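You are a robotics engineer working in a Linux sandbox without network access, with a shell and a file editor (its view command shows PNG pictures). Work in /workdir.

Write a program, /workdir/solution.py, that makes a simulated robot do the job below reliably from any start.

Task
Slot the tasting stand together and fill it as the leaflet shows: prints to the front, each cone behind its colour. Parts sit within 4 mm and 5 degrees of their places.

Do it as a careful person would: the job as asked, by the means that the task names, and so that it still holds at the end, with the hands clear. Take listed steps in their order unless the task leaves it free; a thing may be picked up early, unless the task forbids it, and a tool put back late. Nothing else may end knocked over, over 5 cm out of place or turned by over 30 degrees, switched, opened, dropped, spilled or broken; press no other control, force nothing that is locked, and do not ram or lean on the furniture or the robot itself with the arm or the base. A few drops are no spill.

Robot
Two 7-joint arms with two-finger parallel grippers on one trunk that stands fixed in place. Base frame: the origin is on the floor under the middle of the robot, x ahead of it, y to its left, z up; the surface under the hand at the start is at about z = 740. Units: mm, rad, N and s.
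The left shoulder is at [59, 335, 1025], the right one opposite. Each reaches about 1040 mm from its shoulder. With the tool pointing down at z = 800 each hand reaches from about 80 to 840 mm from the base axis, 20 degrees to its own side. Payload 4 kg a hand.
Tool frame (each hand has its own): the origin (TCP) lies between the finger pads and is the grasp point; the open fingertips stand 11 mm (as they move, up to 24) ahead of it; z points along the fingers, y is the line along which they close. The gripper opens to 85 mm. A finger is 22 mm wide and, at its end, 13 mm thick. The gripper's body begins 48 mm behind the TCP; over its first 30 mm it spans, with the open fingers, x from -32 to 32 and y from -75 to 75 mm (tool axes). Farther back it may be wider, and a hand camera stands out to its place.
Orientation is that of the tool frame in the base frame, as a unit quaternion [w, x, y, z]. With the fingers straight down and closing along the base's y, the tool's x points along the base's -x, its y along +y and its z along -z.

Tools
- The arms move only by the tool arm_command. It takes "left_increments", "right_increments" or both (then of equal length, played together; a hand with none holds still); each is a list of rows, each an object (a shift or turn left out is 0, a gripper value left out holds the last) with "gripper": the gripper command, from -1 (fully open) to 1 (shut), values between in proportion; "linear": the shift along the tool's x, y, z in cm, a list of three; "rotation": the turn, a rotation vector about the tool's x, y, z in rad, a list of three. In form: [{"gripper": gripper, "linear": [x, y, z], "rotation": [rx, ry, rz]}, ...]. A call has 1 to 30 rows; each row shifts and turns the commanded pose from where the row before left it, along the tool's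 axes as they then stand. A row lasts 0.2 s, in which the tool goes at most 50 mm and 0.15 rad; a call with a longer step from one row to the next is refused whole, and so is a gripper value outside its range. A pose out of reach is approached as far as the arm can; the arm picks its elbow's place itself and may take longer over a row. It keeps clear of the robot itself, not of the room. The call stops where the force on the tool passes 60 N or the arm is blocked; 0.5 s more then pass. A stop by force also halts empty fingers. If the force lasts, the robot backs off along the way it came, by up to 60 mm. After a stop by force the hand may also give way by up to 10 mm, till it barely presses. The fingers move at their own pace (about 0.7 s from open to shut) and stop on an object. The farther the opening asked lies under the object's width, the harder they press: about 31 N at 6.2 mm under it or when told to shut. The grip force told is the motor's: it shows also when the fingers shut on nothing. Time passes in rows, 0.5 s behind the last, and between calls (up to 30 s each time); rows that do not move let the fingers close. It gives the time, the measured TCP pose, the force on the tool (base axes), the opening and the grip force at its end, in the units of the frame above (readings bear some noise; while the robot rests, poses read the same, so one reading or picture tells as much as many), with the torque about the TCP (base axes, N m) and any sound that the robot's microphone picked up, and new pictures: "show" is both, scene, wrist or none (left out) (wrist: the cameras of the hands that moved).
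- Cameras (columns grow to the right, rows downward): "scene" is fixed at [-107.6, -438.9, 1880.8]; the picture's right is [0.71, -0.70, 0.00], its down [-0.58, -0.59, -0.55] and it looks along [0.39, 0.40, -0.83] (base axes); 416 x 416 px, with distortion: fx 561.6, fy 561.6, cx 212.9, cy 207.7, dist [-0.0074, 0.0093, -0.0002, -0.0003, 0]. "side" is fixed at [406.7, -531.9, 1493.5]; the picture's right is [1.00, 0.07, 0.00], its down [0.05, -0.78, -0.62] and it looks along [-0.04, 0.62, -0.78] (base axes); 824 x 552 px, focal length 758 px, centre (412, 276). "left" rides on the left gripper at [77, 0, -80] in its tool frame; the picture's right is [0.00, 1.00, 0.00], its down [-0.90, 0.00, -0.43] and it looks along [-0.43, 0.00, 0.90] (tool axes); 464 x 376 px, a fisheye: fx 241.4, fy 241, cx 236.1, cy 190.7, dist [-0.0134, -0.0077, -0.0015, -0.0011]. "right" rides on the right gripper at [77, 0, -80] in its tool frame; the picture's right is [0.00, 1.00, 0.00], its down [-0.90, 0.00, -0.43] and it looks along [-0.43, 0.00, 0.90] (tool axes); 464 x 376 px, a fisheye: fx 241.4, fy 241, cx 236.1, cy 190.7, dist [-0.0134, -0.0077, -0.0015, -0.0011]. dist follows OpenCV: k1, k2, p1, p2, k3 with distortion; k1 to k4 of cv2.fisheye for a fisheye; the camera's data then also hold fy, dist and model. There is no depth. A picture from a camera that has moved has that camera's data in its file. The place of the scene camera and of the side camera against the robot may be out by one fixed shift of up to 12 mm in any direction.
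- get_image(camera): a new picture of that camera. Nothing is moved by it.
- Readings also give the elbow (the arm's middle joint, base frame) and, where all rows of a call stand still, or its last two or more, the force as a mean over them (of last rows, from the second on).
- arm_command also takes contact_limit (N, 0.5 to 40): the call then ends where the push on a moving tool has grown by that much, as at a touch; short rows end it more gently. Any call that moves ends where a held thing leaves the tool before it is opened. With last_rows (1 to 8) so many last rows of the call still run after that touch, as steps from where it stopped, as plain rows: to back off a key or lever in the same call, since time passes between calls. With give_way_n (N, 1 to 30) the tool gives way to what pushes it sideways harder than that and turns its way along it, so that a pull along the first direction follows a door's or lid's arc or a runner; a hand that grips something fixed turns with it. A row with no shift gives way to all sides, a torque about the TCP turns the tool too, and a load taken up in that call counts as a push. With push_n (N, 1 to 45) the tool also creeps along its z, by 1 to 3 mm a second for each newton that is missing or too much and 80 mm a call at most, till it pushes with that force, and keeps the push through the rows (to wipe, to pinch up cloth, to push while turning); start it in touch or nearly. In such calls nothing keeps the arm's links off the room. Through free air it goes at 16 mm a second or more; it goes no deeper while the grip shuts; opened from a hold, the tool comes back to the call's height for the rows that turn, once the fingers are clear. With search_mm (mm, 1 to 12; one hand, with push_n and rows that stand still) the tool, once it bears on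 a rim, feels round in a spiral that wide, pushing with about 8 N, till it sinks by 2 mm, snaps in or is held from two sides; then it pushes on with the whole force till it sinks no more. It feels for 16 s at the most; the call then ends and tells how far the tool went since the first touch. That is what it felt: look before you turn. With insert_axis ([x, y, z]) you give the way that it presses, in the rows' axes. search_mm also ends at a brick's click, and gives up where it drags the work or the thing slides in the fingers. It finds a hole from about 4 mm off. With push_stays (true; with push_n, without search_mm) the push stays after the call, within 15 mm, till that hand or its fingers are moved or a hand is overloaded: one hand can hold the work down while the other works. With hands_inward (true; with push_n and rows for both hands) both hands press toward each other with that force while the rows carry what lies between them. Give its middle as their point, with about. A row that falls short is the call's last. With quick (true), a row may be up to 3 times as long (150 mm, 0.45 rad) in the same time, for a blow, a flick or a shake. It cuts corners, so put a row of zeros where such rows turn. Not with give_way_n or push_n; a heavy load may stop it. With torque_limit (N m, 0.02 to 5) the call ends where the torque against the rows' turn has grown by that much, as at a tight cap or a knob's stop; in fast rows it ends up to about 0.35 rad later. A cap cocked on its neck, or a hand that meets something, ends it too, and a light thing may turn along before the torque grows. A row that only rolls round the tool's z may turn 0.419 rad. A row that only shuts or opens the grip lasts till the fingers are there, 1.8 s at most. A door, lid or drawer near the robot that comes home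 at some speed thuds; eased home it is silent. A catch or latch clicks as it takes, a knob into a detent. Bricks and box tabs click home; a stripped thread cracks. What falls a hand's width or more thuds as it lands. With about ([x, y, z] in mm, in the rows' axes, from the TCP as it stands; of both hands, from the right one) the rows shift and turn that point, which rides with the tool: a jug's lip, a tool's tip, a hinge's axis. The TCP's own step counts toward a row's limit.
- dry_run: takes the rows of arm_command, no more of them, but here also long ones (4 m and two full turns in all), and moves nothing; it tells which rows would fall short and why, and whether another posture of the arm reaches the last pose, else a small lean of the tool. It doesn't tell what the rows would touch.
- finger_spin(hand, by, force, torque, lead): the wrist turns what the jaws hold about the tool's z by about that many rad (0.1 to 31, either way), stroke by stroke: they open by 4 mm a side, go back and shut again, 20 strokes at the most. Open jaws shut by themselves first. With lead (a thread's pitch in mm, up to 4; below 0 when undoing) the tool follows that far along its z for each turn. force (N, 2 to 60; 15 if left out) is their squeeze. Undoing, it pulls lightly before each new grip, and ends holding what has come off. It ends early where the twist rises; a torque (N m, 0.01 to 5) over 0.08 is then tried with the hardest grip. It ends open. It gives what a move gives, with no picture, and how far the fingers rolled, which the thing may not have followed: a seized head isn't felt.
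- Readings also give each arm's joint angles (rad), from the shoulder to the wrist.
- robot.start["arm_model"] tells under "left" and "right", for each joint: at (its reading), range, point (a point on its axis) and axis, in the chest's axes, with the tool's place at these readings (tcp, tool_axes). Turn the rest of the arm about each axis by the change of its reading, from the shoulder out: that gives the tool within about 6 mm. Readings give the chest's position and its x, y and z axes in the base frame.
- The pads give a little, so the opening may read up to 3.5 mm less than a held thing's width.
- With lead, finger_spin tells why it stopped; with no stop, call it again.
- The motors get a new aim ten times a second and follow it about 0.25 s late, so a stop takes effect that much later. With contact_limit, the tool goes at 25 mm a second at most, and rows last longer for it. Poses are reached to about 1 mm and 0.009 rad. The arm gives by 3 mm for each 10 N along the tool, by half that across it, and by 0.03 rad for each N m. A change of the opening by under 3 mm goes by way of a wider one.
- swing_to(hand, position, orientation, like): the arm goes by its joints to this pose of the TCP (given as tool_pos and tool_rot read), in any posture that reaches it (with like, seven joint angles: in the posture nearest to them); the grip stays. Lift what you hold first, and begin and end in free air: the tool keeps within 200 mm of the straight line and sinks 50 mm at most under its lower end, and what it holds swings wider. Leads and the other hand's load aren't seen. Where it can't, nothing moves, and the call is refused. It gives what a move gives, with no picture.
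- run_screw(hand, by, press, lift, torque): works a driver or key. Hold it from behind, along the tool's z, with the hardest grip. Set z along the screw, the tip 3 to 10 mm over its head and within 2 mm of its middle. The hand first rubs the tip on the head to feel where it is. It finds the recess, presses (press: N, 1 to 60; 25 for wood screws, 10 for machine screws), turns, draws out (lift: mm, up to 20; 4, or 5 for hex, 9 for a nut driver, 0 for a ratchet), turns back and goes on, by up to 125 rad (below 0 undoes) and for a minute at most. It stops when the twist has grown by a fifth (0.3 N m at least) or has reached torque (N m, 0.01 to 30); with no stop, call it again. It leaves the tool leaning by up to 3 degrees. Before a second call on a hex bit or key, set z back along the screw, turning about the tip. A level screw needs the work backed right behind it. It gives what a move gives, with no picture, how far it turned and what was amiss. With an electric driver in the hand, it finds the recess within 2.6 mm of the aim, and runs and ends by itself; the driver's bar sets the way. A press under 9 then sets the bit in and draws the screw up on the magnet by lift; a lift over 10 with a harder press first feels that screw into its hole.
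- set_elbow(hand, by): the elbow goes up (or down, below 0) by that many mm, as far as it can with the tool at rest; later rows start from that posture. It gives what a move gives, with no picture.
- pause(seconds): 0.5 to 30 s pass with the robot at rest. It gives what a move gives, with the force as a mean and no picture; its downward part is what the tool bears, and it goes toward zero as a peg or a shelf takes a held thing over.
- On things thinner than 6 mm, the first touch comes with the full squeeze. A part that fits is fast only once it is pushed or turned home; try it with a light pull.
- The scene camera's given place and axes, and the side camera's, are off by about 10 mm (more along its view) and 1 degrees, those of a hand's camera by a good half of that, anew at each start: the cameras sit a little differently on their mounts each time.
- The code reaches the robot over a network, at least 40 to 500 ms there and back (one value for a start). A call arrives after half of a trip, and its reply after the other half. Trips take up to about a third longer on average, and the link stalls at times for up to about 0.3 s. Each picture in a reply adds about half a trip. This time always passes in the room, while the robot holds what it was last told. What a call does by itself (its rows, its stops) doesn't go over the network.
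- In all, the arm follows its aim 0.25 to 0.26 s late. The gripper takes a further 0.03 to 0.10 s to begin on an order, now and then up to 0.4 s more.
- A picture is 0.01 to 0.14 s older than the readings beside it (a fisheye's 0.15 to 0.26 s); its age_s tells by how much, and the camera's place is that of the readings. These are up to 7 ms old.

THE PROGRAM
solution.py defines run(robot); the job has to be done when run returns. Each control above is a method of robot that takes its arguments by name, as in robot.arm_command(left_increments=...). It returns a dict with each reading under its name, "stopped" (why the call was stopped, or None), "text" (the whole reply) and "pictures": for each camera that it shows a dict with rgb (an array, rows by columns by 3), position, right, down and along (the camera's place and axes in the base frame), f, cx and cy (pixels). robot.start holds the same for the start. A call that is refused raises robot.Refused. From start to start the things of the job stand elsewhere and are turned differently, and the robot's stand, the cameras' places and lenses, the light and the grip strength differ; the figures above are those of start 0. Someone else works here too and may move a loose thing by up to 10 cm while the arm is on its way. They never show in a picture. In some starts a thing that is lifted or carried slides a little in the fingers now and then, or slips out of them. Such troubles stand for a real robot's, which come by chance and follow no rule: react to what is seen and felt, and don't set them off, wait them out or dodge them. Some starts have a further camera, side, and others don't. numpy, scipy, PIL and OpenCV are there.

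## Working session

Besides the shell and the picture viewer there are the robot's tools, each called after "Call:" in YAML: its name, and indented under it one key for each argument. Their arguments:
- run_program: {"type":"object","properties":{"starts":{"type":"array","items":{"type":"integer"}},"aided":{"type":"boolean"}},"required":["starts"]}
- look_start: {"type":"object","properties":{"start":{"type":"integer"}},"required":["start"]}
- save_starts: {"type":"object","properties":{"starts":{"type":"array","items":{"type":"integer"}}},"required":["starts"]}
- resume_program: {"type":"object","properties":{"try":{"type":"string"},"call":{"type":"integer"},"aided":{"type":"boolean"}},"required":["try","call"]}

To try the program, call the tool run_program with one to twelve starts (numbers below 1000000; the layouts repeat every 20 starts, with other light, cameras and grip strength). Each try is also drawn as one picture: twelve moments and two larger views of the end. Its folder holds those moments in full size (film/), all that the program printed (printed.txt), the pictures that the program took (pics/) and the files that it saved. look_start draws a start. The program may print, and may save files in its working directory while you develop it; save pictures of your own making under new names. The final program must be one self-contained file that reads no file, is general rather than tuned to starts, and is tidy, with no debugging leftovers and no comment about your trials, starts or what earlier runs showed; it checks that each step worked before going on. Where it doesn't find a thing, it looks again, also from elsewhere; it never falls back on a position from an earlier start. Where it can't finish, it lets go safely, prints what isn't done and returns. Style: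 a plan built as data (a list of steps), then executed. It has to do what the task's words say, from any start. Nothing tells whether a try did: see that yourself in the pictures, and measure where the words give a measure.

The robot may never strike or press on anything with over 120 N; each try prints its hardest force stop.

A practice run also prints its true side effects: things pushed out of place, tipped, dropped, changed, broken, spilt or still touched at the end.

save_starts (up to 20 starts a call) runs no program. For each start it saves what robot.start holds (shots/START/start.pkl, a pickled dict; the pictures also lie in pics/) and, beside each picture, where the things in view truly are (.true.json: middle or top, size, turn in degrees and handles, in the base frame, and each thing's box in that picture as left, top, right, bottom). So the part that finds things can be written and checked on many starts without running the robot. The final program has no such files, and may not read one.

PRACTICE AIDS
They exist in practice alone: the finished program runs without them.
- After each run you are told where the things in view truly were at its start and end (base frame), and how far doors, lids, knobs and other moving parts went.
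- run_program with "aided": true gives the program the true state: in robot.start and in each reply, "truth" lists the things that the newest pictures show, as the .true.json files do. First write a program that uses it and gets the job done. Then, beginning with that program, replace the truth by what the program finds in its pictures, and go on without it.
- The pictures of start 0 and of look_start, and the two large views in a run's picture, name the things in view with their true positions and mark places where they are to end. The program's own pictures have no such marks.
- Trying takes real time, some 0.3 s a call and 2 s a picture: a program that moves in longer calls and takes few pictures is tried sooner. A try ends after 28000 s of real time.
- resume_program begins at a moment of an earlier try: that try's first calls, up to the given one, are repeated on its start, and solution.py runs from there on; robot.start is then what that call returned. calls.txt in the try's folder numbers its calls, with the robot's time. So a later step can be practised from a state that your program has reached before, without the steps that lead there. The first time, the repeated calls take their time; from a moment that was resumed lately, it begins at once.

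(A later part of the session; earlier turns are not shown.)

```bash
cd /workdir/dev; ls; wc -l p*.py; cat build.py; cat ed.py
```

```text
__pycache__
bak
build.py
cal.py
cal0.pkl
cal2.py
cal3.py
cmp.py
col_test.py
cone_test.py
ed.py
edge_test.py
ex.sh
fake.py
fk.sh
geo.py
geo2.py
geo3.py
geo4.py
hook_bare.py
hook_cfg.py
hook_drop.py
hook_move.py
hook_sign.py
hook_some.py
hook_stats.py
hunt_test.py
kin_test.py
landed.py
leaf.py
lg.sh
lib.py
mounts.py
nov_test.py
ov.py
p1_math.py
p2_shapes.py
p3_vision.py
p4_arm.py
p5_survey.py
p6_job.py
p7_hands.py
plan_test.py
pot_test.py
pot_test2.py
prof.py
rect.py
rescue2.py
rescue_test.py
resid.py
sheet.py
shove_test.py
show.py
sm.sh
sol.py
stats_fit.py
stray2.py
stray_test.py
strays.pkl
strays2.pkl
stuck.py
sv_test.py
t1.py
t2.py
t3.py
t4.py
t5.py
tail_dev.py
why.py
why2.py
why3.py
world.py
    74 p1_math.py
   306 p2_shapes.py
   337 p3_vision.py
   395 p4_arm.py
   363 p5_survey.py
   331 p6_job.py
   443 p7_hands.py
     9 plan_test.py
    15 pot_test.py
    15 pot_test2.py
     9 prof.py
  2297 total
import glob,sys
src=''.join(open(f).read() for f in sorted(glob.glob('/workdir/dev/p[0-9]_*.py'))).rstrip()+'\n'
open('/workdir/dev/sol.py','w').write(src)
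if 'final' in sys.argv: src=''.join(l for l in src.splitlines(True) if not l.lstrip().startswith('dbg('))
open('/workdir/solution.py','w').write(src+('' if 'final' in sys.argv else open('/workdir/dev/tail_dev.py').read()))

for a in sys.argv[1:]:
    if a.startswith('hook_'): open('/workdir/solution.py','a').write(open('/workdir/dev/'+a+'.py').read())
def sub(f,a,b):
    s=open(f).read(); assert s.count(a)==1,(f,a,s.count(a)); open(f,'w').write(s.replace(a,b))
def rep(f,a,b,new):
    """replace from a up to (not including) b"""
    s=open(f).read(); assert s.count(a)==1,(f,a,s.count(a)); i=s.index(a); j=s.index(b,i+len(a)) if b else len(s); open(f,'w').write(s[:i]+new+s[j:])
```

```bash
cd /workdir/dev; cat p5_survey.py
```

```text
# ---------------------------------------------------------------- finding the things

WORK_AREA = (180, 760, -520, 520)
NEAR_EDGE = 230.0
RACK_PITCH = 42.0
RACK_BOARDS = ("sign board", "rear side board", "front side board", "label rail")
CARRIER_HOLES = (-113.5, -37.8, 37.8, 113.5)
ON_TABLE = freedom(10, 10, 0.02, 0.002, 0.002, 5)
IN_RACK = freedom(8, 3, 1, 3, 0.3, 2)
UPRIGHT = freedom(8, 8, 1.5, 1, 1, 0.01)
ANY_WAY = freedom(8, 8, 8, 6, 6, 6)


@dataclass(order=True)
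class Match:
    score: float
    share: float        # of the edge points that are borne out
    pose: np.ndarray = field(compare=False)


def around(pose, reach):
    x, y = pose[:2, 3]
    return x - reach, x + reach, y - reach, y + reach


def borne_out(cell, thing, views, play, guesses=(), least=0.55, reaches=(8, 5, 3, 2)):
    """Fit the thing from its pose and, unless that does well, from other guesses too.

    A board's long edges fit anywhere along them, so a middling fit is also tried further along.
    If the views bear out none of the fits, the thing keeps its pose.
    """
    screens = cell.screens(thing)

    def match(guess):
        trial = Thing(thing.name, thing.shape, guess)
        support = fit(trial, views, screens, play, reaches)
        share = overall(support)
        return Match(evidence(support) * share * (1 if guess is thing.pose else 0.72), share, trial.pose)

    matches = [match(thing.pose)]
    if matches[0].share <= 0.8:
        matches += map(match, guesses)
    best = max((each for each in matches if each.share >= least), default=None)
    if best and best.share < 0.7 and isinstance(thing.shape, Board):
        slid = max(match(best.pose @ shift(x)) for x in range(-95, 96, 10))
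        best = slid if slid.share > max(best.share + 0.1, 0.65) else best
    if best:
        thing.pose = best.pose
    return best is not None


def look_over(cell, point, yaw=0.0):
    """A view from high above a point of the table, with the free hand that gets there best."""
    point = np.array([point[0], point[1], TABLE])
    for arm in sorted(cell.arms, key=lambda arm: -arm.side * point[1]):
        if not arm.load:
            cell.open_safely(arm, FULL_OPENING)
            towards = unit((arm.points[1] - point) * (1, 1, 0))
            poses = [shift(*(closer * towards)) @ cell.aim(arm, point, distance, yaw + extra, -10)
                     for closer in (0, 60, 120, 180) for distance in (400, 350) for extra in (0, 30, -30)]
            if cell.go_to_any(arm, poses, (cell.other(arm), arm)):
                return [cell.look(arm)]
    return []


def look_at(cell, point, bearing, distance=260.0):
    """A slanting view of a point by a free hand, along a bearing (degrees) or close to it."""
    for arm in sorted(cell.arms, key=lambda arm: -arm.side * point[1]):
        if not arm.load:
            cell.open_safely(arm, FULL_OPENING)
            poses = [cell.aim(arm, point, distance + further, bearing + extra + flip, lean)
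                     for extra in (0, 25, -25, 50, -50) for further in (0, 50)
                     for flip, lean in ((0, 20), (0, 8), (180, -58))]
            if cell.go_to_any(arm, poses, (cell.other(arm), arm)):
                return [cell.look(arm)]
    return []


def look_around(cell, thing, bearing=55):
    """Two slanting views of a thing, one from either side."""
    point = np.array([*thing.pose[:2, 3], max(thing.pose[2, 3], TABLE + 50)])
    return look_at(cell, point, bearing, 300) + look_at(cell, point, -bearing, 300)


def overview(cell):
    """A view of the table from high above with each hand."""
    for arm in cell.arms:
        cell.set_opening(arm, FULL_OPENING)
    views = []
    for arm in sorted(cell.arms, key=lambda arm: arm.side * arm.tool[1, 3]):
        poses = [pointing((400, arm.side * y, 1080), yaw, -10) for y in (190, 250) for yaw in (0, 20, -20)]
        cell.go_to_any(arm, poses, (arm,))
        views.append(cell.look(arm))
    return views


def find_plinth(cell, views, area):
    """The plinth, turned the way that its slots and pocket bear out best, and what stands on it."""
    known = cell.things.get("plinth")
    others = cell.screens(known, *(cell.things[name] for name in cell.placed))
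    score, pose = search(views, PLINTH_MARKS, area, range(0, 180, 4), others)
    if score < 0.25:
        return []
    ways = [Thing("plinth", PLINTH, pose @ turn(z=angle)) for angle in (0, 180)]
    support = {way: overall(fit(way, views, others, ON_TABLE, (10, 6, 4, 2))) for way in ways}
    plinth = min(ways, key=lambda way: gap(way.pose, known.pose)[1]) if cell.placed else max(ways, key=support.get)
    if cell.calibrated and support[plinth] < 0.3:
        return []
    return [plinth] + [cell.things[name].moved(plinth.pose @ inverse(known.pose)) for name in cell.placed]


def far_edge(plinth):
    return plinth.pose[0, 3] + plinth.boxes().extents[0, 0]


def find_leaflet(cell, views, area):
    score, pose = search(views, LEAFLET_MARKS, area, range(-98, -81, 4), cell.screens())
    return [Thing("leaflet", LEAFLET, pose)] if score > 0.4 else []


def find_rack(cell, views, area):
    """The rack and the boards still in it, from the sign at its back."""
    waiting = [name for name in RACK_BOARDS if name not in cell.homes]
    marks = SIGN_MARKS if "rear side board" in waiting else SIGN_MARKS[:-1]
    score, pose = search(views, marks, area, range(-180, 180, 4))
    if score < 0.55:
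        return []
    sign = Thing("sign board", SIGN, pose @ shift(z=THICK))
    rack = RACK.boxes.at(pose @ shift(y=-1.5 * RACK_PITCH))
    if overall(fit(sign, views, rack, freedom(8, 8, 1, 0.5, 0.3, 4))) < 0.3:
        return []
    found = sign.pose @ shift(0, -1.5 * RACK_PITCH, -THICK)
    if "rack" in cell.things:
        before = cell.things["rack"].pose
        found = min((found, sign.pose @ turn(z=180) @ shift(0, -1.5 * RACK_PITCH, -THICK)),
                    key=lambda way: gap(way, before)[1])
        return [cell.things[name].moved(found @ inverse(before)) for name in waiting + ["rack"]]
    shapes = (SIGN, SIDE, SIDE, make_rail(CONE_COLOURS))
    return [Thing("rack", RACK, found)] + [Thing(name, shape, sign.pose @ shift(y=-row * RACK_PITCH))
                                           for row, (name, shape) in enumerate(zip(RACK_BOARDS, shapes))]


def find_shelf(cell, views, area):
    score, pose = search(views, SHELF_MARKS, area, range(0, 180, 3))
    if score < 0.45:
        return []
    shelf = Thing("cone shelf", SHELF, pose @ shift(z=14))
    others = cell.screens(cell.things.get("cone shelf"), cell.things.get("shelf rest"))
    if overall(fit(shelf, views, others, ON_TABLE)) < 0.35:
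        return []
    return [shelf, Thing("shelf rest", SHELF_REST, shelf.pose @ shift(z=-14))]


def sort_cones(views, colours, places, others):
    """Which cone stands near which of the places: for each colour its place's index, the cone and its support."""
    table = [[search(views, cone_marks(colour), around(place, 8), [0], others, 2.0) for place in places]
             for colour in colours]
    order = max(permutations(range(len(places))), key=lambda order: sum(row[k][0] for row, k in zip(table, order)))
    cones = [Thing(colour + " cone", Cone(colour), row[k][1] @ shift(z=85 - CONE_SUNK))
             for colour, row, k in zip(colours, table, order)]
    return order, cones, [fit(cone, views, others, UPRIGHT, (8, 6, 4, 3)) for cone in cones]


def find_cones(cell, views, area):
    """The carrier, by the row of cones still in it, and which cone stands where."""
    colours = [colour for colour in CONE_COLOURS if colour + " cone" not in cell.homes]
    known = cell.things.get("carrier")
    others = cell.screens(known, *(cell.things.get(colour + " cone") for colour in colours))
    if known:
        holes = [(inverse(known.pose) @ cell.things[colour + " cone"].pose)[0, 3] for colour in colours]
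        yaws = heading(known.pose) + (np.arange(-45, 46, 3) if len(holes) > 1 else np.zeros(1))
    else:
        holes, yaws = CARRIER_HOLES, range(0, 180, 3)
    marks = [(points + (x, 0, 0), paint, weight / len(holes)) for x, colour in zip(holes, colours)
             for points, paint, weight in cone_marks(colour if known else "cone")]
    for score, carrier in islice(peaks(views, marks, area, yaws, others), 5):
        order, cones, supports = sort_cones(views, colours, [carrier @ shift(x) for x in holes], others)
        dbg('   cones?', round(score, 2), round(overall(sum(supports, [])), 2), carrier[:2, 3])
        if score > 0.25 and overall(sum(supports, [])) > 0.5:
            break
    else:
        return []
    places, weights = np.take(holes, order), np.array([evidence(support) + 1 for support in supports])
    along, across = np.array([(inverse(carrier) @ cone.pose)[:2, 3] for cone in cones]).T
    slope, aside = np.polyfit(places, across, 1, w=weights) if len(cones) > 1 else (0.0, across[0])
    carrier = carrier @ shift(np.average(along - places, weights=weights ** 2), aside) @ turn(z=math.degrees(slope))
    for cone, x in zip(cones, places):
        cone.pose = carrier @ shift(x, 0, 85 - CONE_SUNK)
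    return cones + [Thing("carrier", CARRIER, carrier)]


def find_pot(cell, views, area):
    """Of the places where something like toothpicks shows, the one where the pot's edges do too."""
    others = cell.screens(cell.things.get("toothpick pot"))
    best, found = 0.0, []
    for score, pose in islice(peaks(views, POT_MARKS, area, [0], others), 6):
        pot = Thing("toothpick pot", POT, pose)
        support = overall(fit(pot, views, others, UPRIGHT, (5, 3, 2)))
        dbg('   pot?', round(score, 2), round(support, 2), pose[:2, 3])
        if score > 0.5 and support > 0.52 and score * support ** 2 > best:
            best, found = score * support ** 2, [pot]
    return found


def locate(cell, name, finder, views, area):
    """Find a thing and those that go with it; while it doesn't show, add views from other places."""
    x0, x1, y0, y1 = area
    for along, across, yaw in ((0.5, 0.75, 0), (0.5, 0.25, 0), (0.75, 0.5, 60), (0.25, 0.5, -60), (None,) * 3):
        found = finder(cell, views, area) if views else []
        if found:
            cell.learn(found)
            return
        if yaw is not None:
            views += look_over(cell, (x0 + along * (x1 - x0), y0 + across * (y1 - y0)), yaw)
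    raise Trouble("can't find the " + name)


def calibrate(cell):
    """Look at the plinth from all sides with each hand, and so learn where the cameras really sit."""
    plinth, views = cell.things["plinth"], []
    middle = carry(plinth.pose, (0, 0, PLINTH_TOP))
    for arm in cell.arms:
        cell.park(cell.other(arm))
        towards = unit((arm.points[1] - middle) * (1, 1, 0))
        for yaw, lean, aside in ((0, 15, 0), (90, -25, 0), (180, -10, 90), (180, 10, -90), (270, -20, 0)):
            target = middle + carry(turn(z=yaw), (0, aside, 0))
            poses = [shift(*(closer * towards)) @ cell.aim(arm, target, distance, yaw + extra, lean)
                     for closer in (0, 50, 100, 150) for distance in (255, 285) for extra in (0, -20, 20)]
            if cell.go_to_any(arm, poses, (arm,)):
                views.append(cell.look(arm))
    cameras, start, results = [arm.camera for arm in cell.arms], plinth.pose, []
    for angle in (0, 180):
        plinth.pose = start @ turn(z=angle)
        for camera in cameras:
            camera.offset = np.eye(4)
        support = fit(plinth, views, Boxes.of([]), freedom(20, 20, 0.1, 0.01, 0.01, 5),
                      (36, 28, 20, 14, 9, 5, 3, 2, 1.5), cameras)
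        results.append((support, plinth.pose, [camera.offset for camera in cameras]))
    support, plinth.pose, offsets = max(results, key=lambda result: overall(result[0]))
    agreeing = [view.camera for view, (share, count) in zip(views, support) if share > 0.6 and count > 40]
    cell.calibrated = all(agreeing.count(camera) >= 3 for camera in cameras)
    for camera, offset in zip(cameras, offsets):
        camera.offset = offset if cell.calibrated else np.eye(4)
    if not cell.calibrated:
        raise Trouble("the pictures of the plinth don't agree")
    return views


def read_prints(cell):
    """Turn the rail's and the sign's frames so that their prints are in front; returns the labels' order."""
    rack, rail, sign = (cell.things[name] for name in ("rack", "label rail", "sign board"))
    views = look_at(cell, carry(rack.pose, (0, 0, 60)), heading(rack.pose) + 90)
    before = sign.pose
    borne_out(cell, sign, views, freedom(8, 8, 0.3, 0.1, 0.1, 3))
    for name in ("rack", *RACK_BOARDS[1:]):
        cell.things[name].pose = sign.pose @ inverse(before) @ cell.things[name].pose
    views = [view for view in views if unit(carry(inverse(rail.pose), view.eye))[1] < -0.25]

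    def shares(part, paint, xs, zs):
        return max((view.share(paint, carry(part.pose, grid(xs, [-THICK / 2], zs))) for view in views), default=0.0)

    labels = np.array([[shares(rail, colour, x + np.arange(-15, 16, 5), (28, 33, 38)) for x in HOLES]
                       for colour in CONE_COLOURS])
    plain, lettered = (shares(sign, paint, np.arange(-90, 91, 2), np.arange(92, 112, 2)) for paint in ("red", "gold"))
    dbg('labels', labels.round(2).tolist(), 'sign', plain, lettered)
    if plain > 0.9 and lettered < 0.01:
        sign.pose = sign.pose @ turn(z=180)
    if views and labels.max() < 0.15:
        rail.pose = rail.pose @ turn(z=180)
    order = max(permutations(range(4)), key=lambda rows: labels[rows, range(4)].sum())
    colours = [CONE_COLOURS[row] for row in order] if labels[order, range(4)].mean() > 0.3 else CONE_COLOURS
    rail.shape = make_rail(colours)
    return colours


def survey(cell):
    """Find all the things of the job, starting afresh if that fails; returns the labels' order."""
    for tries_left in (2, 1, 0):
        try:
            find_all(cell)
            return read_prints(cell)
        except Trouble:
            dbg('TROUBLE survey')
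            if not tries_left:
                raise
            for arm in cell.arms:
                cell.park(arm)


def find_all(cell):
    cell.things = {"unseen things": Thing("unseen things", UNSEEN, np.eye(4))}
    views = overview(cell)
    locate(cell, "plinth", find_plinth, views, WORK_AREA)
    x, y = far_edge(cell.things["plinth"]), cell.things["plinth"].pose[1, 3]
    cell.things["leaflet"] = Thing("leaflet", LEAFLET, shift(x + 20, y, TABLE) @ turn(z=-90))
    views += calibrate(cell)
    x, y = far_edge(cell.things["plinth"]), cell.things["plinth"].pose[1, 3]
    cell.learn(find_leaflet(cell, views, (x, x + 200, y - 120, y + 120)))
    for name, finder in (("board rack", find_rack), ("cone shelf", find_shelf), ("cones", find_cones),
                         ("toothpick pot", find_pot)):
        locate(cell, name, finder, views, WORK_AREA)
    del cell.things["unseen things"]


def match_stray(cell, part, views, point, guesses):
    """Put the part in the pose near a point that the views bear out best; tells whether there is one.

    Edges next to the outlines of other things don't count.
    """
    screens = cell.screens(part).grown(3.0)
    poses, centre = hunt(views, part.shape, cell.things_but([part.name]), point, cell.random)
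    flips = [shift(*centre) @ flip @ shift(*-centre) for flip in (turn(), turn(x=180), turn(y=180), turn(z=180))]

    def match(guess):
        trial = Thing(part.name, part.shape, guess)
        support = fit(trial, views, screens, ANY_WAY, (6, 4, 3, 2))
        share = overall(support)
        return Match(evidence(support) * share ** 2 * (1 + 0.1 * trial.pose[2, 2]), share, trial.pose)

    best = max(map(match, [*guesses, *(pose @ flip for pose in poses for flip in flips)]))
    best = max(best, *(match(best.pose @ shift(x)) for x in range(-36, 37, 9)))
    if best.share > 0.64:
        part.pose = best.pose
    return best.share > 0.64


def follow_shoved(cell, views):
    """See where the rack and the shelf are now, which a falling part may have shoved."""
    for name, play, finder in (("sign board", IN_RACK, find_rack), ("cone shelf", ON_TABLE, find_shelf)):
        thing = cell.things[name]
        if name not in cell.homes and not borne_out(cell, thing, views, play, least=0.65):
            cell.learn(finder(cell, views, around(thing.pose, 50)))


def find_stray(cell, part, seat):
    """Look for a part that may lie in any way, first where it was last known; returns the views that show it."""
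    home = cell.homes.get(part.name, part.pose)
    guesses = [part.pose, seat] + [home @ shift(x) for x in range(-36, 37, 12)]
    for x, y in (part.pose[:2, 3], home[:2, 3], (330, 0), (600, 150), (600, -150), (330, 300), (330, -300)):
        for arm in cell.arms:
            cell.park(arm)
        point = np.array([x, y, TABLE + 30])
        views = look_over(cell, point)
        for bearing in (0, 70, -70):
            views += look_at(cell, point, bearing, 330)
        dbg('STRAY', part.name, [view.id for view in views], point)
        follow_shoved(cell, views)
        if views and match_stray(cell, part, views, point, guesses):
            dbg('FOUND', part.name, part.boxes().corners.mean((0, 1)), part.pose[:3, 2])
            return views
    raise Trouble("can't find the " + part.name)


def find_again(cell, name):
    """Look for a thing, from above and from two sides, first near the place where it was last seen."""
    finders = {"plinth": find_plinth, "cone shelf": find_shelf, "toothpick pot": find_pot}
    finder = finders.get(name, find_rack if name in RACK_BOARDS else find_cones)
    thing = cell.things[{find_rack: "rack", find_cones: "carrier"}.get(finder, name)]
    views = look_over(cell, thing.pose[:2, 3]) + look_around(cell, thing)
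    try:
        locate(cell, name, finder, views, around(thing.pose, 170))
    except Trouble:
        locate(cell, name, finder, views, WORK_AREA)
```

```bash
cd /workdir/dev; cat p7_hands.py
```

```text
# ---------------------------------------------------------------- keeping track

IN_HAND = freedom(4, 0.7, 4, 1, 4, 0.7)
CONE_IN_HAND = freedom(8, 8, 4, 4, 4, 0.01)
IN_SEAT = freedom(3, 3, 3, 3, 3, 1)
ROUND_IN_SEAT = freedom(3, 3, 3, 3, 3, 0.01)
AS_SEEN = freedom(0.2, 0.2, 0.2, 0.05, 0.05, 0.05)


def track_stand(cell, views):
    """Follow the plinth, and with it all that stands on it."""
    plinth = cell.things["plinth"]
    before = plinth.pose
    if not borne_out(cell, plinth, views, freedom(3, 3, 0.01, 0.001, 0.001, 1), least=0.4):
        raise Moved("plinth")
    for name in cell.placed:
        cell.things[name].pose = plinth.pose @ inverse(before) @ cell.things[name].pose


def track_load(cell, arm, views):
    """Follow the held part, which may have slid or turned between the pads; a wide swing has to show clearly.

    The small pot, which is felt into its pocket anyway, keeps its grip where it is too dim to make out.
    """
    part, pads = arm.load, arm.tool @ shift(z=12)
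    slides, rolls, pitches, play = (0, 6, 12, 18, 24, -8), (0,), (0, -7, 7), IN_HAND
    if part.shape is POT:
        slides, pitches = (0, 10), (0,)
    elif arm.kind.is_round:
        slides, rolls, play = (0, 10), (0, -8, 8), CONE_IN_HAND
    elif np.abs(arm.grip[:3, 1]).max() < 0.99:
        slides, rolls, play = (0, 10), ROLLS, ANY_WAY
    elif abs(arm.grip[1, 1]) < 0.99:
        play = ANY_WAY

    def shows(swings, least):
        guesses = [shift(z=-slide) @ pads @ turn(x=roll, y=pitch) @ inverse(pads) @ part.pose
                   for slide, roll, pitch in swings]
        return borne_out(cell, part, views, play, guesses, least)

    if shows(product(slides, rolls, pitches), 0.47) or shows(product([0], [0], range(-90, 91, 6)), 0.62):
        arm.grip = inverse(part.pose) @ arm.tool
    elif part.shape is not POT:
        raise Trouble("can't make out the %s in the hand" % part.name)


def post_watcher(cell, arm, target):
    """Bring the other hand to where its camera looks at the held part along the closing line."""
    watcher, part = cell.other(arm), arm.load
    middle = carry(part.pose, (0, 0, 0))
    screens = Boxes.join([cell.screens(part), arm.boxes()])
    marks = carry(part.pose, part.shape.edges(carry(inverse(part.pose), watcher.tool[:3, 3]))[0])[::3]
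    ranked = []
    for yaw in range(0, 360, 15):
        for lean in (10, 25, 40):
            for distance in (230, 280, 340):
                tool = cell.aim(watcher, middle, distance, yaw, lean)
                eye = carry(tool, MOUNT[:3, 3])
                if 330 < watcher.stretch(tool) < 700 and tool[2, 3] > TABLE + 90:
                    way, swing = gap(watcher.tool, tool)
                    ranked.append((distance / 250 - 2.5 * min(abs(unit(middle - eye) @ part.pose[:3, 1]), 0.75)
                                   + way / 1500 + swing / 600 + 3 * screens.hide(eye, marks).mean(), tool))
    ranked.sort(key=lambda pair: pair[0])
    cell.open_safely(watcher, FULL_OPENING)
    hand = gripper_boxes(FULL_OPENING)
    sweep = Boxes.join(hand.at(shift(z=z) @ target @ arm.grip) for z in (0, 60))
    tools = [tool for _, tool in ranked if hand.at(tool).clearance(sweep) > 20]
    return [watcher] if cell.go_to_any(watcher, tools, (watcher,)) else []


# ---------------------------------------------------------------- picking up and putting down

FEELERS = ((0, 0), (0, 0), (0, 1), (0, -1), (1, 0), (-1, 0), (0.9, 0.9), (-0.9, -0.9), (0.9, -0.9), (-0.9, 0.9))


def approach(cell, step, choice):
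    """Come down on the part, looking at it first from over the tall things and then from close by."""
    arm, part = choice.arm, cell.things[step.part]
    hold = part.pose @ choice.grip
    highs = [rise for rise in np.arange(TALL_THINGS + 40 - hold[2, 3], choice.standoff + 20, -20)
             if arm.stretch(shift(z=rise) @ hold) < LONGEST_REACH - 5]
    for rise in highs[:1] + [choice.standoff]:
        goal = shift(z=rise) @ part.pose @ choice.grip
        if highs and rise == choice.standoff:
            cell.settle(arm, goal, 3.0)
        else:
            cell.travel(arm, goal)
        views, expected = [cell.look(arm)], part.pose
        guesses = [shift(*offset) @ expected for offset in disc(9, 0, 6)]
        if not borne_out(cell, part, views, step.kind.play, guesses, 0.45) or gap(expected, part.pose)[0] > 20:
            part.pose = expected
            raise Moved(part.name)
    for name in set(RACK_BOARDS) - cell.placed - {part.name} if part.name in RACK_BOARDS else ():
        borne_out(cell, cell.things[name], views, IN_RACK)


def pick_up(cell, step, choice):
    arm, kind, part = choice.arm, step.kind, cell.things[step.part]
    part.pose = part.pose @ choice.take
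    cell.open_safely(arm, kind.gape)
    approach(cell, step, choice)
    hold = part.pose @ choice.grip
    hand, obstacles = gripper_boxes(kind.gape), cell.obstacles(part)
    over = shift(z=choice.standoff - 19) @ hold
    room, wide = evasion(over, hand, obstacles, 8.0)
    if room < 0:
        raise Trouble("the hand has no room beside the " + part.name)
    aside = evasion(hold, hand, obstacles, finger_play(kind))[1]
    cell.settle(arm, shift(z=19) @ over @ shift(y=wide), 2.0)
    cell.settle(arm, over @ shift(y=wide), 1.5)
    cell.settle(arm, over @ shift(y=aside), 0.6)
    if cell.nudge(arm, (0, 0, hold[2, 3] - arm.tool[2, 3]), 3.0, contact_limit=5):
        if arm.tool[2, 3] - hold[2, 3] > 0.3 * kind.bites[0]:
            raise Blocked("the fingers met something beside the " + part.name)
        hold[2, 3] = arm.tool[2, 3] + 1.5
    rows = rows_through(arm.tool, between(arm.tool, frame(hold[:3, 3], arm.tool[:3, :3]), step=1.0))
    rows[0]["gripper"] = gripper_value(kind.width + 3)
    close_on(cell, arm, kind, part, rows)
    lift_off(cell, arm, kind.lift)


def close_on(cell, arm, kind, part, rows):
    """Play the last rows of the way to a part, shut the fingers and see that they hold it."""
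    cell.command(arm, rows + [{}, {"gripper": 1}, {}, {}])
    if not kind.width - 4.5 < arm.opening < kind.width + 2.5:
        cell.set_opening(arm, kind.gape)
        raise Moved(part.name)
    cell.homes.setdefault(part.name, part.pose)
    arm.load, arm.kind, arm.grip, arm.source = part, kind, inverse(part.pose) @ arm.tool, part.pose
    if abs(arm.grip[1, 1]) > 0.99:
        arm.grip[1, 3] = 0.0


def lift_off(cell, arm, rise):
    if cell.nudge(arm, (0, 0, rise), 4.0, contact_limit=12):
        name = arm.load.name
        put_back(cell, arm)
        raise Trouble("the %s doesn't come free" % name)


def swing_up(cell, catch, part):
    """With a finger under its edge, shut the hand and raise the board about its far edge till the pads lie on it."""
    arm, corners = catch.arm, part.shape.boxes.corners.reshape(-1, 3)
    lever = catch.grip[:3, 3] - corners[np.argmax(corners @ catch.grip[:3, 2])]
    swing = rotation_vector(catch.entry @ inverse(catch.grip))
    arc = [shift(*part.pose[:3, :3] @ (rotation_matrix(share * swing) @ lever - lever)) @ arm.tool
           for share in np.linspace(0.05, 1, 20)]
    cell.command(arm, [{"gripper": 1}, {}])
    cell.command(arm, rows_through(arm.tool, arc), contact_limit=25)
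    part.pose = arm.tool @ inverse(catch.grip)


def seize(cell, catch, part):
    """From the standoff, go in along the fingers and close them on the part."""
    arm, hold = catch.arm, part.pose @ catch.entry
    cell.settle(arm, hold @ shift(z=-0.6 * STANDOFF), 0.6)
    way = (hold - arm.tool)[:3, 3]
    if cell.nudge(arm, way, 3.0, contact_limit=5):
        missing = np.linalg.norm((hold - arm.tool)[:3, 3])
        cell.nudge(arm, -unit(way) * (STANDOFF if missing > 5 else 2.5), contact_limit=10)
        if missing > 5:
            raise Blocked("the fingers met something beside the " + part.name)
    if catch.entry is catch.grip:
        close_on(cell, arm, catch.kind, part, [{"gripper": gripper_value(catch.kind.width + 3)}])
    else:
        swing_up(cell, catch, part)
        close_on(cell, arm, catch.kind, part, [])


def hand_over(cell, giving, taking):
    """Pass the held part to the other hand in the air."""
    giver, taker, part = giving.arm, taking.arm, giving.arm.load
    cell.park(taker)
    cell.set_opening(taker, taking.kind.gape)
    if not cell.go_to_any(giver, [pose @ giving.grip for pose in meetings(cell, giving, taking)], (giver,)):
        raise Trouble("the hands can't meet")
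    for _ in range(3):
        goal = part.pose @ taking.grip @ shift(z=-STANDOFF)
        if not cell.try_travel(taker, goal):
            raise Trouble("the hands can't meet")
        track_load(cell, giver, [cell.look(giver), cell.look(taker)])
        distance, angle = gap(goal, part.pose @ taking.grip @ shift(z=-STANDOFF))
        dbg('   meet', round(distance, 1), round(angle, 1))
        if distance < 10 and angle < 5:
            break
    if gripper_boxes(taking.kind.gape).at(part.pose @ taking.grip).clearance(giver.boxes()) < 1:
        raise Trouble("the %s has slid too far" % part.name)
    seize(cell, taking, part)
    giver.load, taker.source = None, cell.homes[part.name]
    cell.set_opening(giver, giving.kind.gape)
    cell.nudge(giver, -STANDOFF * giver.tool[:3, 2], contact_limit=8)


def rescue(cell, step, views):
    """Take up a part that lies in any way, so that a hand holds it fit for its seat; returns the seat."""
    part = cell.things[step.part]
    chain, seat = plan_rescue(cell, step)
    dbg('   rescue', chain[0].arm.name, [(c.kind.width, carry(c.grip, (0, 0, finger_reach(c.kind.width))).round(), c.grip[:3, 2]) for c in chain])
    catch = chain[0]
    part.pose = part.pose @ catch.take
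    cell.open_safely(catch.arm, catch.kind.gape)
    cell.travel(catch.arm, part.pose @ catch.entry @ shift(z=-STANDOFF))
    close = [cell.look(catch.arm)]
    if not (borne_out(cell, part, views + close, ANY_WAY) and borne_out(cell, part, close, AS_SEEN, least=0.3)):
        raise Moved(part.name)
    seize(cell, catch, part)
    lift_off(cell, catch.arm, 70)
    for giving, taking in zip(chain, chain[1:]):
        hand_over(cell, giving, taking)
    return seat


def seat_pose(cell, step, seat, views):
    """Where the part is to go: what hangs on the side boards goes by how they lean."""
    plinth = cell.things["plinth"]
    if step.kind not in (RAIL_KIND, SHELF_KIND, SIGN_KIND):
        return plinth.pose @ seat
    leans = []
    for side in (thing for thing in cell.things.values() if thing.shape is SIDE):
        borne_out(cell, side, views, freedom(0.5, 0.3, 0.5, 2, 0.2, 0.3), reaches=(5, 3, 2))
        x = carry(inverse(plinth.pose) @ side.pose, (0, 0, SHOULDER))[0]
        leans.append(x - math.copysign(SLOT_X, x))
    dbg('   leans', np.round(leans, 2))
    return plinth.pose @ shift(x=np.mean(leans)) @ seat


def line_up(cell, step, seat, lookers, feeler):
    """Hold the part just over its seat, correcting by what the cameras see; returns where the seat is."""
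    arm = cell.holder()
    for _ in range(4):
        views = [cell.look(looker) for looker in lookers]
        track_stand(cell, views)
        track_load(cell, arm, views)
        target = seat_pose(cell, step, seat, views) @ shift(*feeler)
        hover = shift(z=step.kind.depth + 3.5) @ target
        distance, angle = gap(arm.load.pose, hover)
        dbg('   off', to_twist(inverse(hover) @ arm.load.pose) * [1, 1, 1, 57.3, 57.3, 57.3])
        if angle > 15:
            cell.travel(arm, shift(z=HOVER) @ hover @ arm.grip)
        else:
            cell.settle(arm, hover @ arm.grip, 0.3 if distance < 6 else 1.0, inverse(arm.grip)[:3, 3])
        if distance < 3 and angle < 1.0:
            break
    return target


def lower(cell, step, arm, target):
    """Let the part down and tell whether it got to its seat; if not, lift it off again."""
    kind, part = step.kind, arm.load
    if not kind.press:
        early = release_height(target @ arm.grip, kind, cell.obstacles(part))
        dbg('   early', early)
        cell.settle(arm, shift(z=early + 12) @ target @ arm.grip, 0.5, inverse(arm.grip)[:3, 3])
        cell.nudge(arm, (0, 0, -11), 2.0, contact_limit=4)
        return True
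    cell.nudge(arm, (0, 0, target[2, 3] - part.pose[2, 3] - 4), 1.5, contact_limit=kind.press)
    if kind.is_round and part.pose[2, 3] - target[2, 3] > kind.depth / 2:
        cell.command(arm, [{}] * 3, push_n=8, search_mm=4, insert_axis=(-arm.tool[2, :3]).tolist())
    short = part.pose[2, 3] - target[2, 3]
    dbg('   short', round(short, 1), (inverse(target) @ part.pose)[:2, 3])
    if short < min(kind.depth / 2, 8):
        if short > 2.5:
            cell.nudge(arm, (0, 0, -short - 4), 1.5, contact_limit=1.5 * kind.press)
        return True
    cell.nudge(arm, (0, 0, kind.depth + 4 - short), 3.0)
    return False


def let_go(cell, arm):
    arm.load, kind = None, arm.kind
    cell.command(arm, [{"gripper": gripper_value(kind.width + 3.5)}, {}, {"gripper": gripper_value(kind.gape)}, {}])
    cell.nudge(arm, (0, 0, kind.top - kind.height + kind.bites[0] + 15), 5.0, contact_limit=10)


def sits_right(cell, step, views):
    """Whether the views show the part in its seat."""
    part = cell.things[step.part]
    track_stand(cell, views)
    target = part.pose = cell.things["plinth"].pose @ step.seat
    guesses = [shift(z=z) @ target @ turn(y=pitch) for z in (6, 12, 20) for pitch in (0, -4, 4)]
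    seen = borne_out(cell, part, views, ROUND_IN_SEAT if step.kind.is_round else IN_SEAT, guesses, 0.45)
    middle = shift(z=step.kind.top / 2)
    distance, angle = gap(target @ middle, part.pose @ middle)
    dbg('   SEATED', part.name, seen, to_twist(inverse(target @ middle) @ part.pose @ middle) * [1, 1, 1, 57.3, 57.3, 57.3])
    return seen and distance < (5 if step.kind.is_round else 3.2) and angle < 4


def put_down(cell, step, seat):
    arm = cell.holder()
    target = cell.things["plinth"].pose @ seat
    cell.travel(arm, shift(z=step.kind.depth + HOVER) @ target @ arm.grip)
    lookers = [arm] + post_watcher(cell, arm, target)
    if not any(lower(cell, step, arm, line_up(cell, step, seat, lookers, feeler)) for feeler in FEELERS):
        raise Trouble("the %s doesn't go in" % step.part)
    let_go(cell, arm)
    if not sits_right(cell, step, [cell.look(looker) for looker in lookers]):
        raise Trouble("the %s doesn't sit right" % step.part)


def bare_spots(cell, arm):
    """Poses of the hand, leaning as it does now, with its load just over the bare table; the roomiest first."""
    things = Boxes.join(thing.boxes() for thing in cell.things_but([arm.load.name]))
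    hand, load = cell.hand_boxes(arm), arm.load.shape.boxes.at(inverse(arm.grip))
    leaning = frame(rotation=arm.tool[:3, :3])
    height = TABLE + 20 - hand.at(leaning).corners[..., 2].min()
    poses = [shift(x, y, height) @ turn(z=yaw) @ leaning
             for x, y, yaw in product(range(260, 561, 50), range(-300, 301, 50), range(0, 360, 45))]
    return sorted((pose for pose in poses if load.at(pose).corners[..., 0].min() > NEAR_EDGE),
                  key=lambda pose: -hand.at(pose).clearance(things, 80))


def put_back(cell, arm):
    """Set the held part down where it came from, or else on the bare table."""
    over = shift(z=arm.kind.lift + SLIDE) @ arm.source @ arm.grip
    if np.linalg.norm((over - arm.tool)[:2, 3]) > 5:
        spots = bare_spots(cell, arm)
        if any(cell.park(mover) and cell.try_travel(arm, over) for mover in (cell.other(arm), arm)):
            cell.settle(arm, over, 0.5)
        else:
            cell.go_to_any(arm, spots, ())
    cell.nudge(arm, (0, 0, TABLE - arm.load.boxes().corners[..., 2].min()), 2.0, contact_limit=5)
    let_go(cell, arm)


# ---------------------------------------------------------------- the job

ATTEMPTS = 9


def draw_back(cell):
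    """Raise the empty hands that are down among the things."""
    for arm in cell.arms:
        if not arm.load and arm.tool[2, 3] < TALL_THINGS + 40:
            cell.nudge(arm, (0, 0, 45), contact_limit=15)


def recover(cell, step, troubles, seat):
    """Take the hands back, give up a grip that has failed twice and look for what has moved."""
    last = troubles[-1]
    if cell.holder() and (seat is None or len(troubles) % 2 == 0):
        put_back(cell, cell.holder())
    draw_back(cell)
    if isinstance(last, Moved) and last.name not in cell.homes:
        if last.name == step.part and sum(str(trouble) == str(last) for trouble in troubles) > 1:
            cell.homes[step.part] = cell.things[step.part].pose
        else:
            find_again(cell, last.name)


def take(cell, step, usual):
    """Get the part into a hand that can set it down; returns its seat, or None if it sits there already.

    An upright part is taken by one of its usual holds, if that is allowed and there is room.
    """
    part, views = cell.things[step.part], []
    if step.part in cell.homes:
        seat = cell.things["plinth"].pose @ step.seat
        views = find_stray(cell, part, seat)
        found = part.pose
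        if np.linalg.norm((found - seat)[:2, 3]) < 8 and sits_right(cell, step, views):
            return None
        part.pose = found
    upright = part.pose[2, 2] > math.cos(math.radians(5))
    choice = usual and upright and (choose(cell, step) or change_hands(cell, step))
    if not choice:
        return rescue(cell, step, views or find_stray(cell, part, part.pose))
    dbg('   choice', choice.arm.name, round(choice.cost, 1), choice.grip[:3, 2], choice.standoff)
    pick_up(cell, step, choice)
    return choice.seat


def change_hands(cell, step):
    """Take the part to a halt on its way; returns how to go on from there, or None."""
    for halt in (Step(step.part, step.kind, seat) for seat in step.halts):
        choice = choose(cell, halt)
        if choice:
            pick_up(cell, halt, choice)
            put_down(cell, halt, choice.seat)
            return choose(cell, step)
    return None


def perform(cell, step):
    """Do one step, looking and trying again where something goes wrong."""
    troubles, seat = [], None
    cell.placed.discard(step.part)
    while len(troubles) < ATTEMPTS:
        try:
            if troubles:
                recover(cell, step, troubles, seat)
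            if not cell.holder():
                seat = None
                seat = take(cell, step, usual=len(troubles) % 4 != 3)
            if cell.holder():
                put_down(cell, step, seat)
            cell.placed.add(step.part)
            return
        except Trouble as trouble:
            dbg('TROUBLE', repr(trouble))
            troubles.append(trouble)
    raise troubles[-1]


def inspect(cell, plan):
    """Look over the finished stand, and put right what has shifted if nothing rests on it."""
    views = look_around(cell, cell.things["cone shelf"])
    for step in plan:
        part = cell.things[step.part]
        in_sight = sum(len(visible_edges(view, part, cell.screens(part))[0]) for view in views) > 50
        if in_sight and not sits_right(cell, step, views):
            cell.placed.discard(step.part)
            if step.kind in (SIGN_KIND, CONE_KIND, POT_KIND):
                perform(cell, step)
            elif sits_right(cell, step, views + look_around(cell, part, 120)):
                cell.placed.add(step.part)


def withdraw(cell):
    """Set down what is still held and take both hands clear."""
    for arm in cell.arms * 2:
        try:
            if arm.load:
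                put_back(cell, arm)
            cell.park(arm)
        except Trouble:
            draw_back(cell)


def run(robot):
    cell, plan = Cell(robot), []
    try:
        plan = make_plan(cell, survey(cell))
        for step in plan:
            dbg('STEP', step.part)
            perform(cell, step)
        dbg('STEP inspect')
        inspect(cell, plan)
    except Exception as trouble:
        dbg(_tb.format_exc())
        print("Stopped: %s." % trouble)
    withdraw(cell)
    left = [step.part for step in plan if step.part not in cell.placed] if plan else ["all parts"]
    print("Not in place: %s." % ", ".join(left) if left else "The stand is built and filled.")
```

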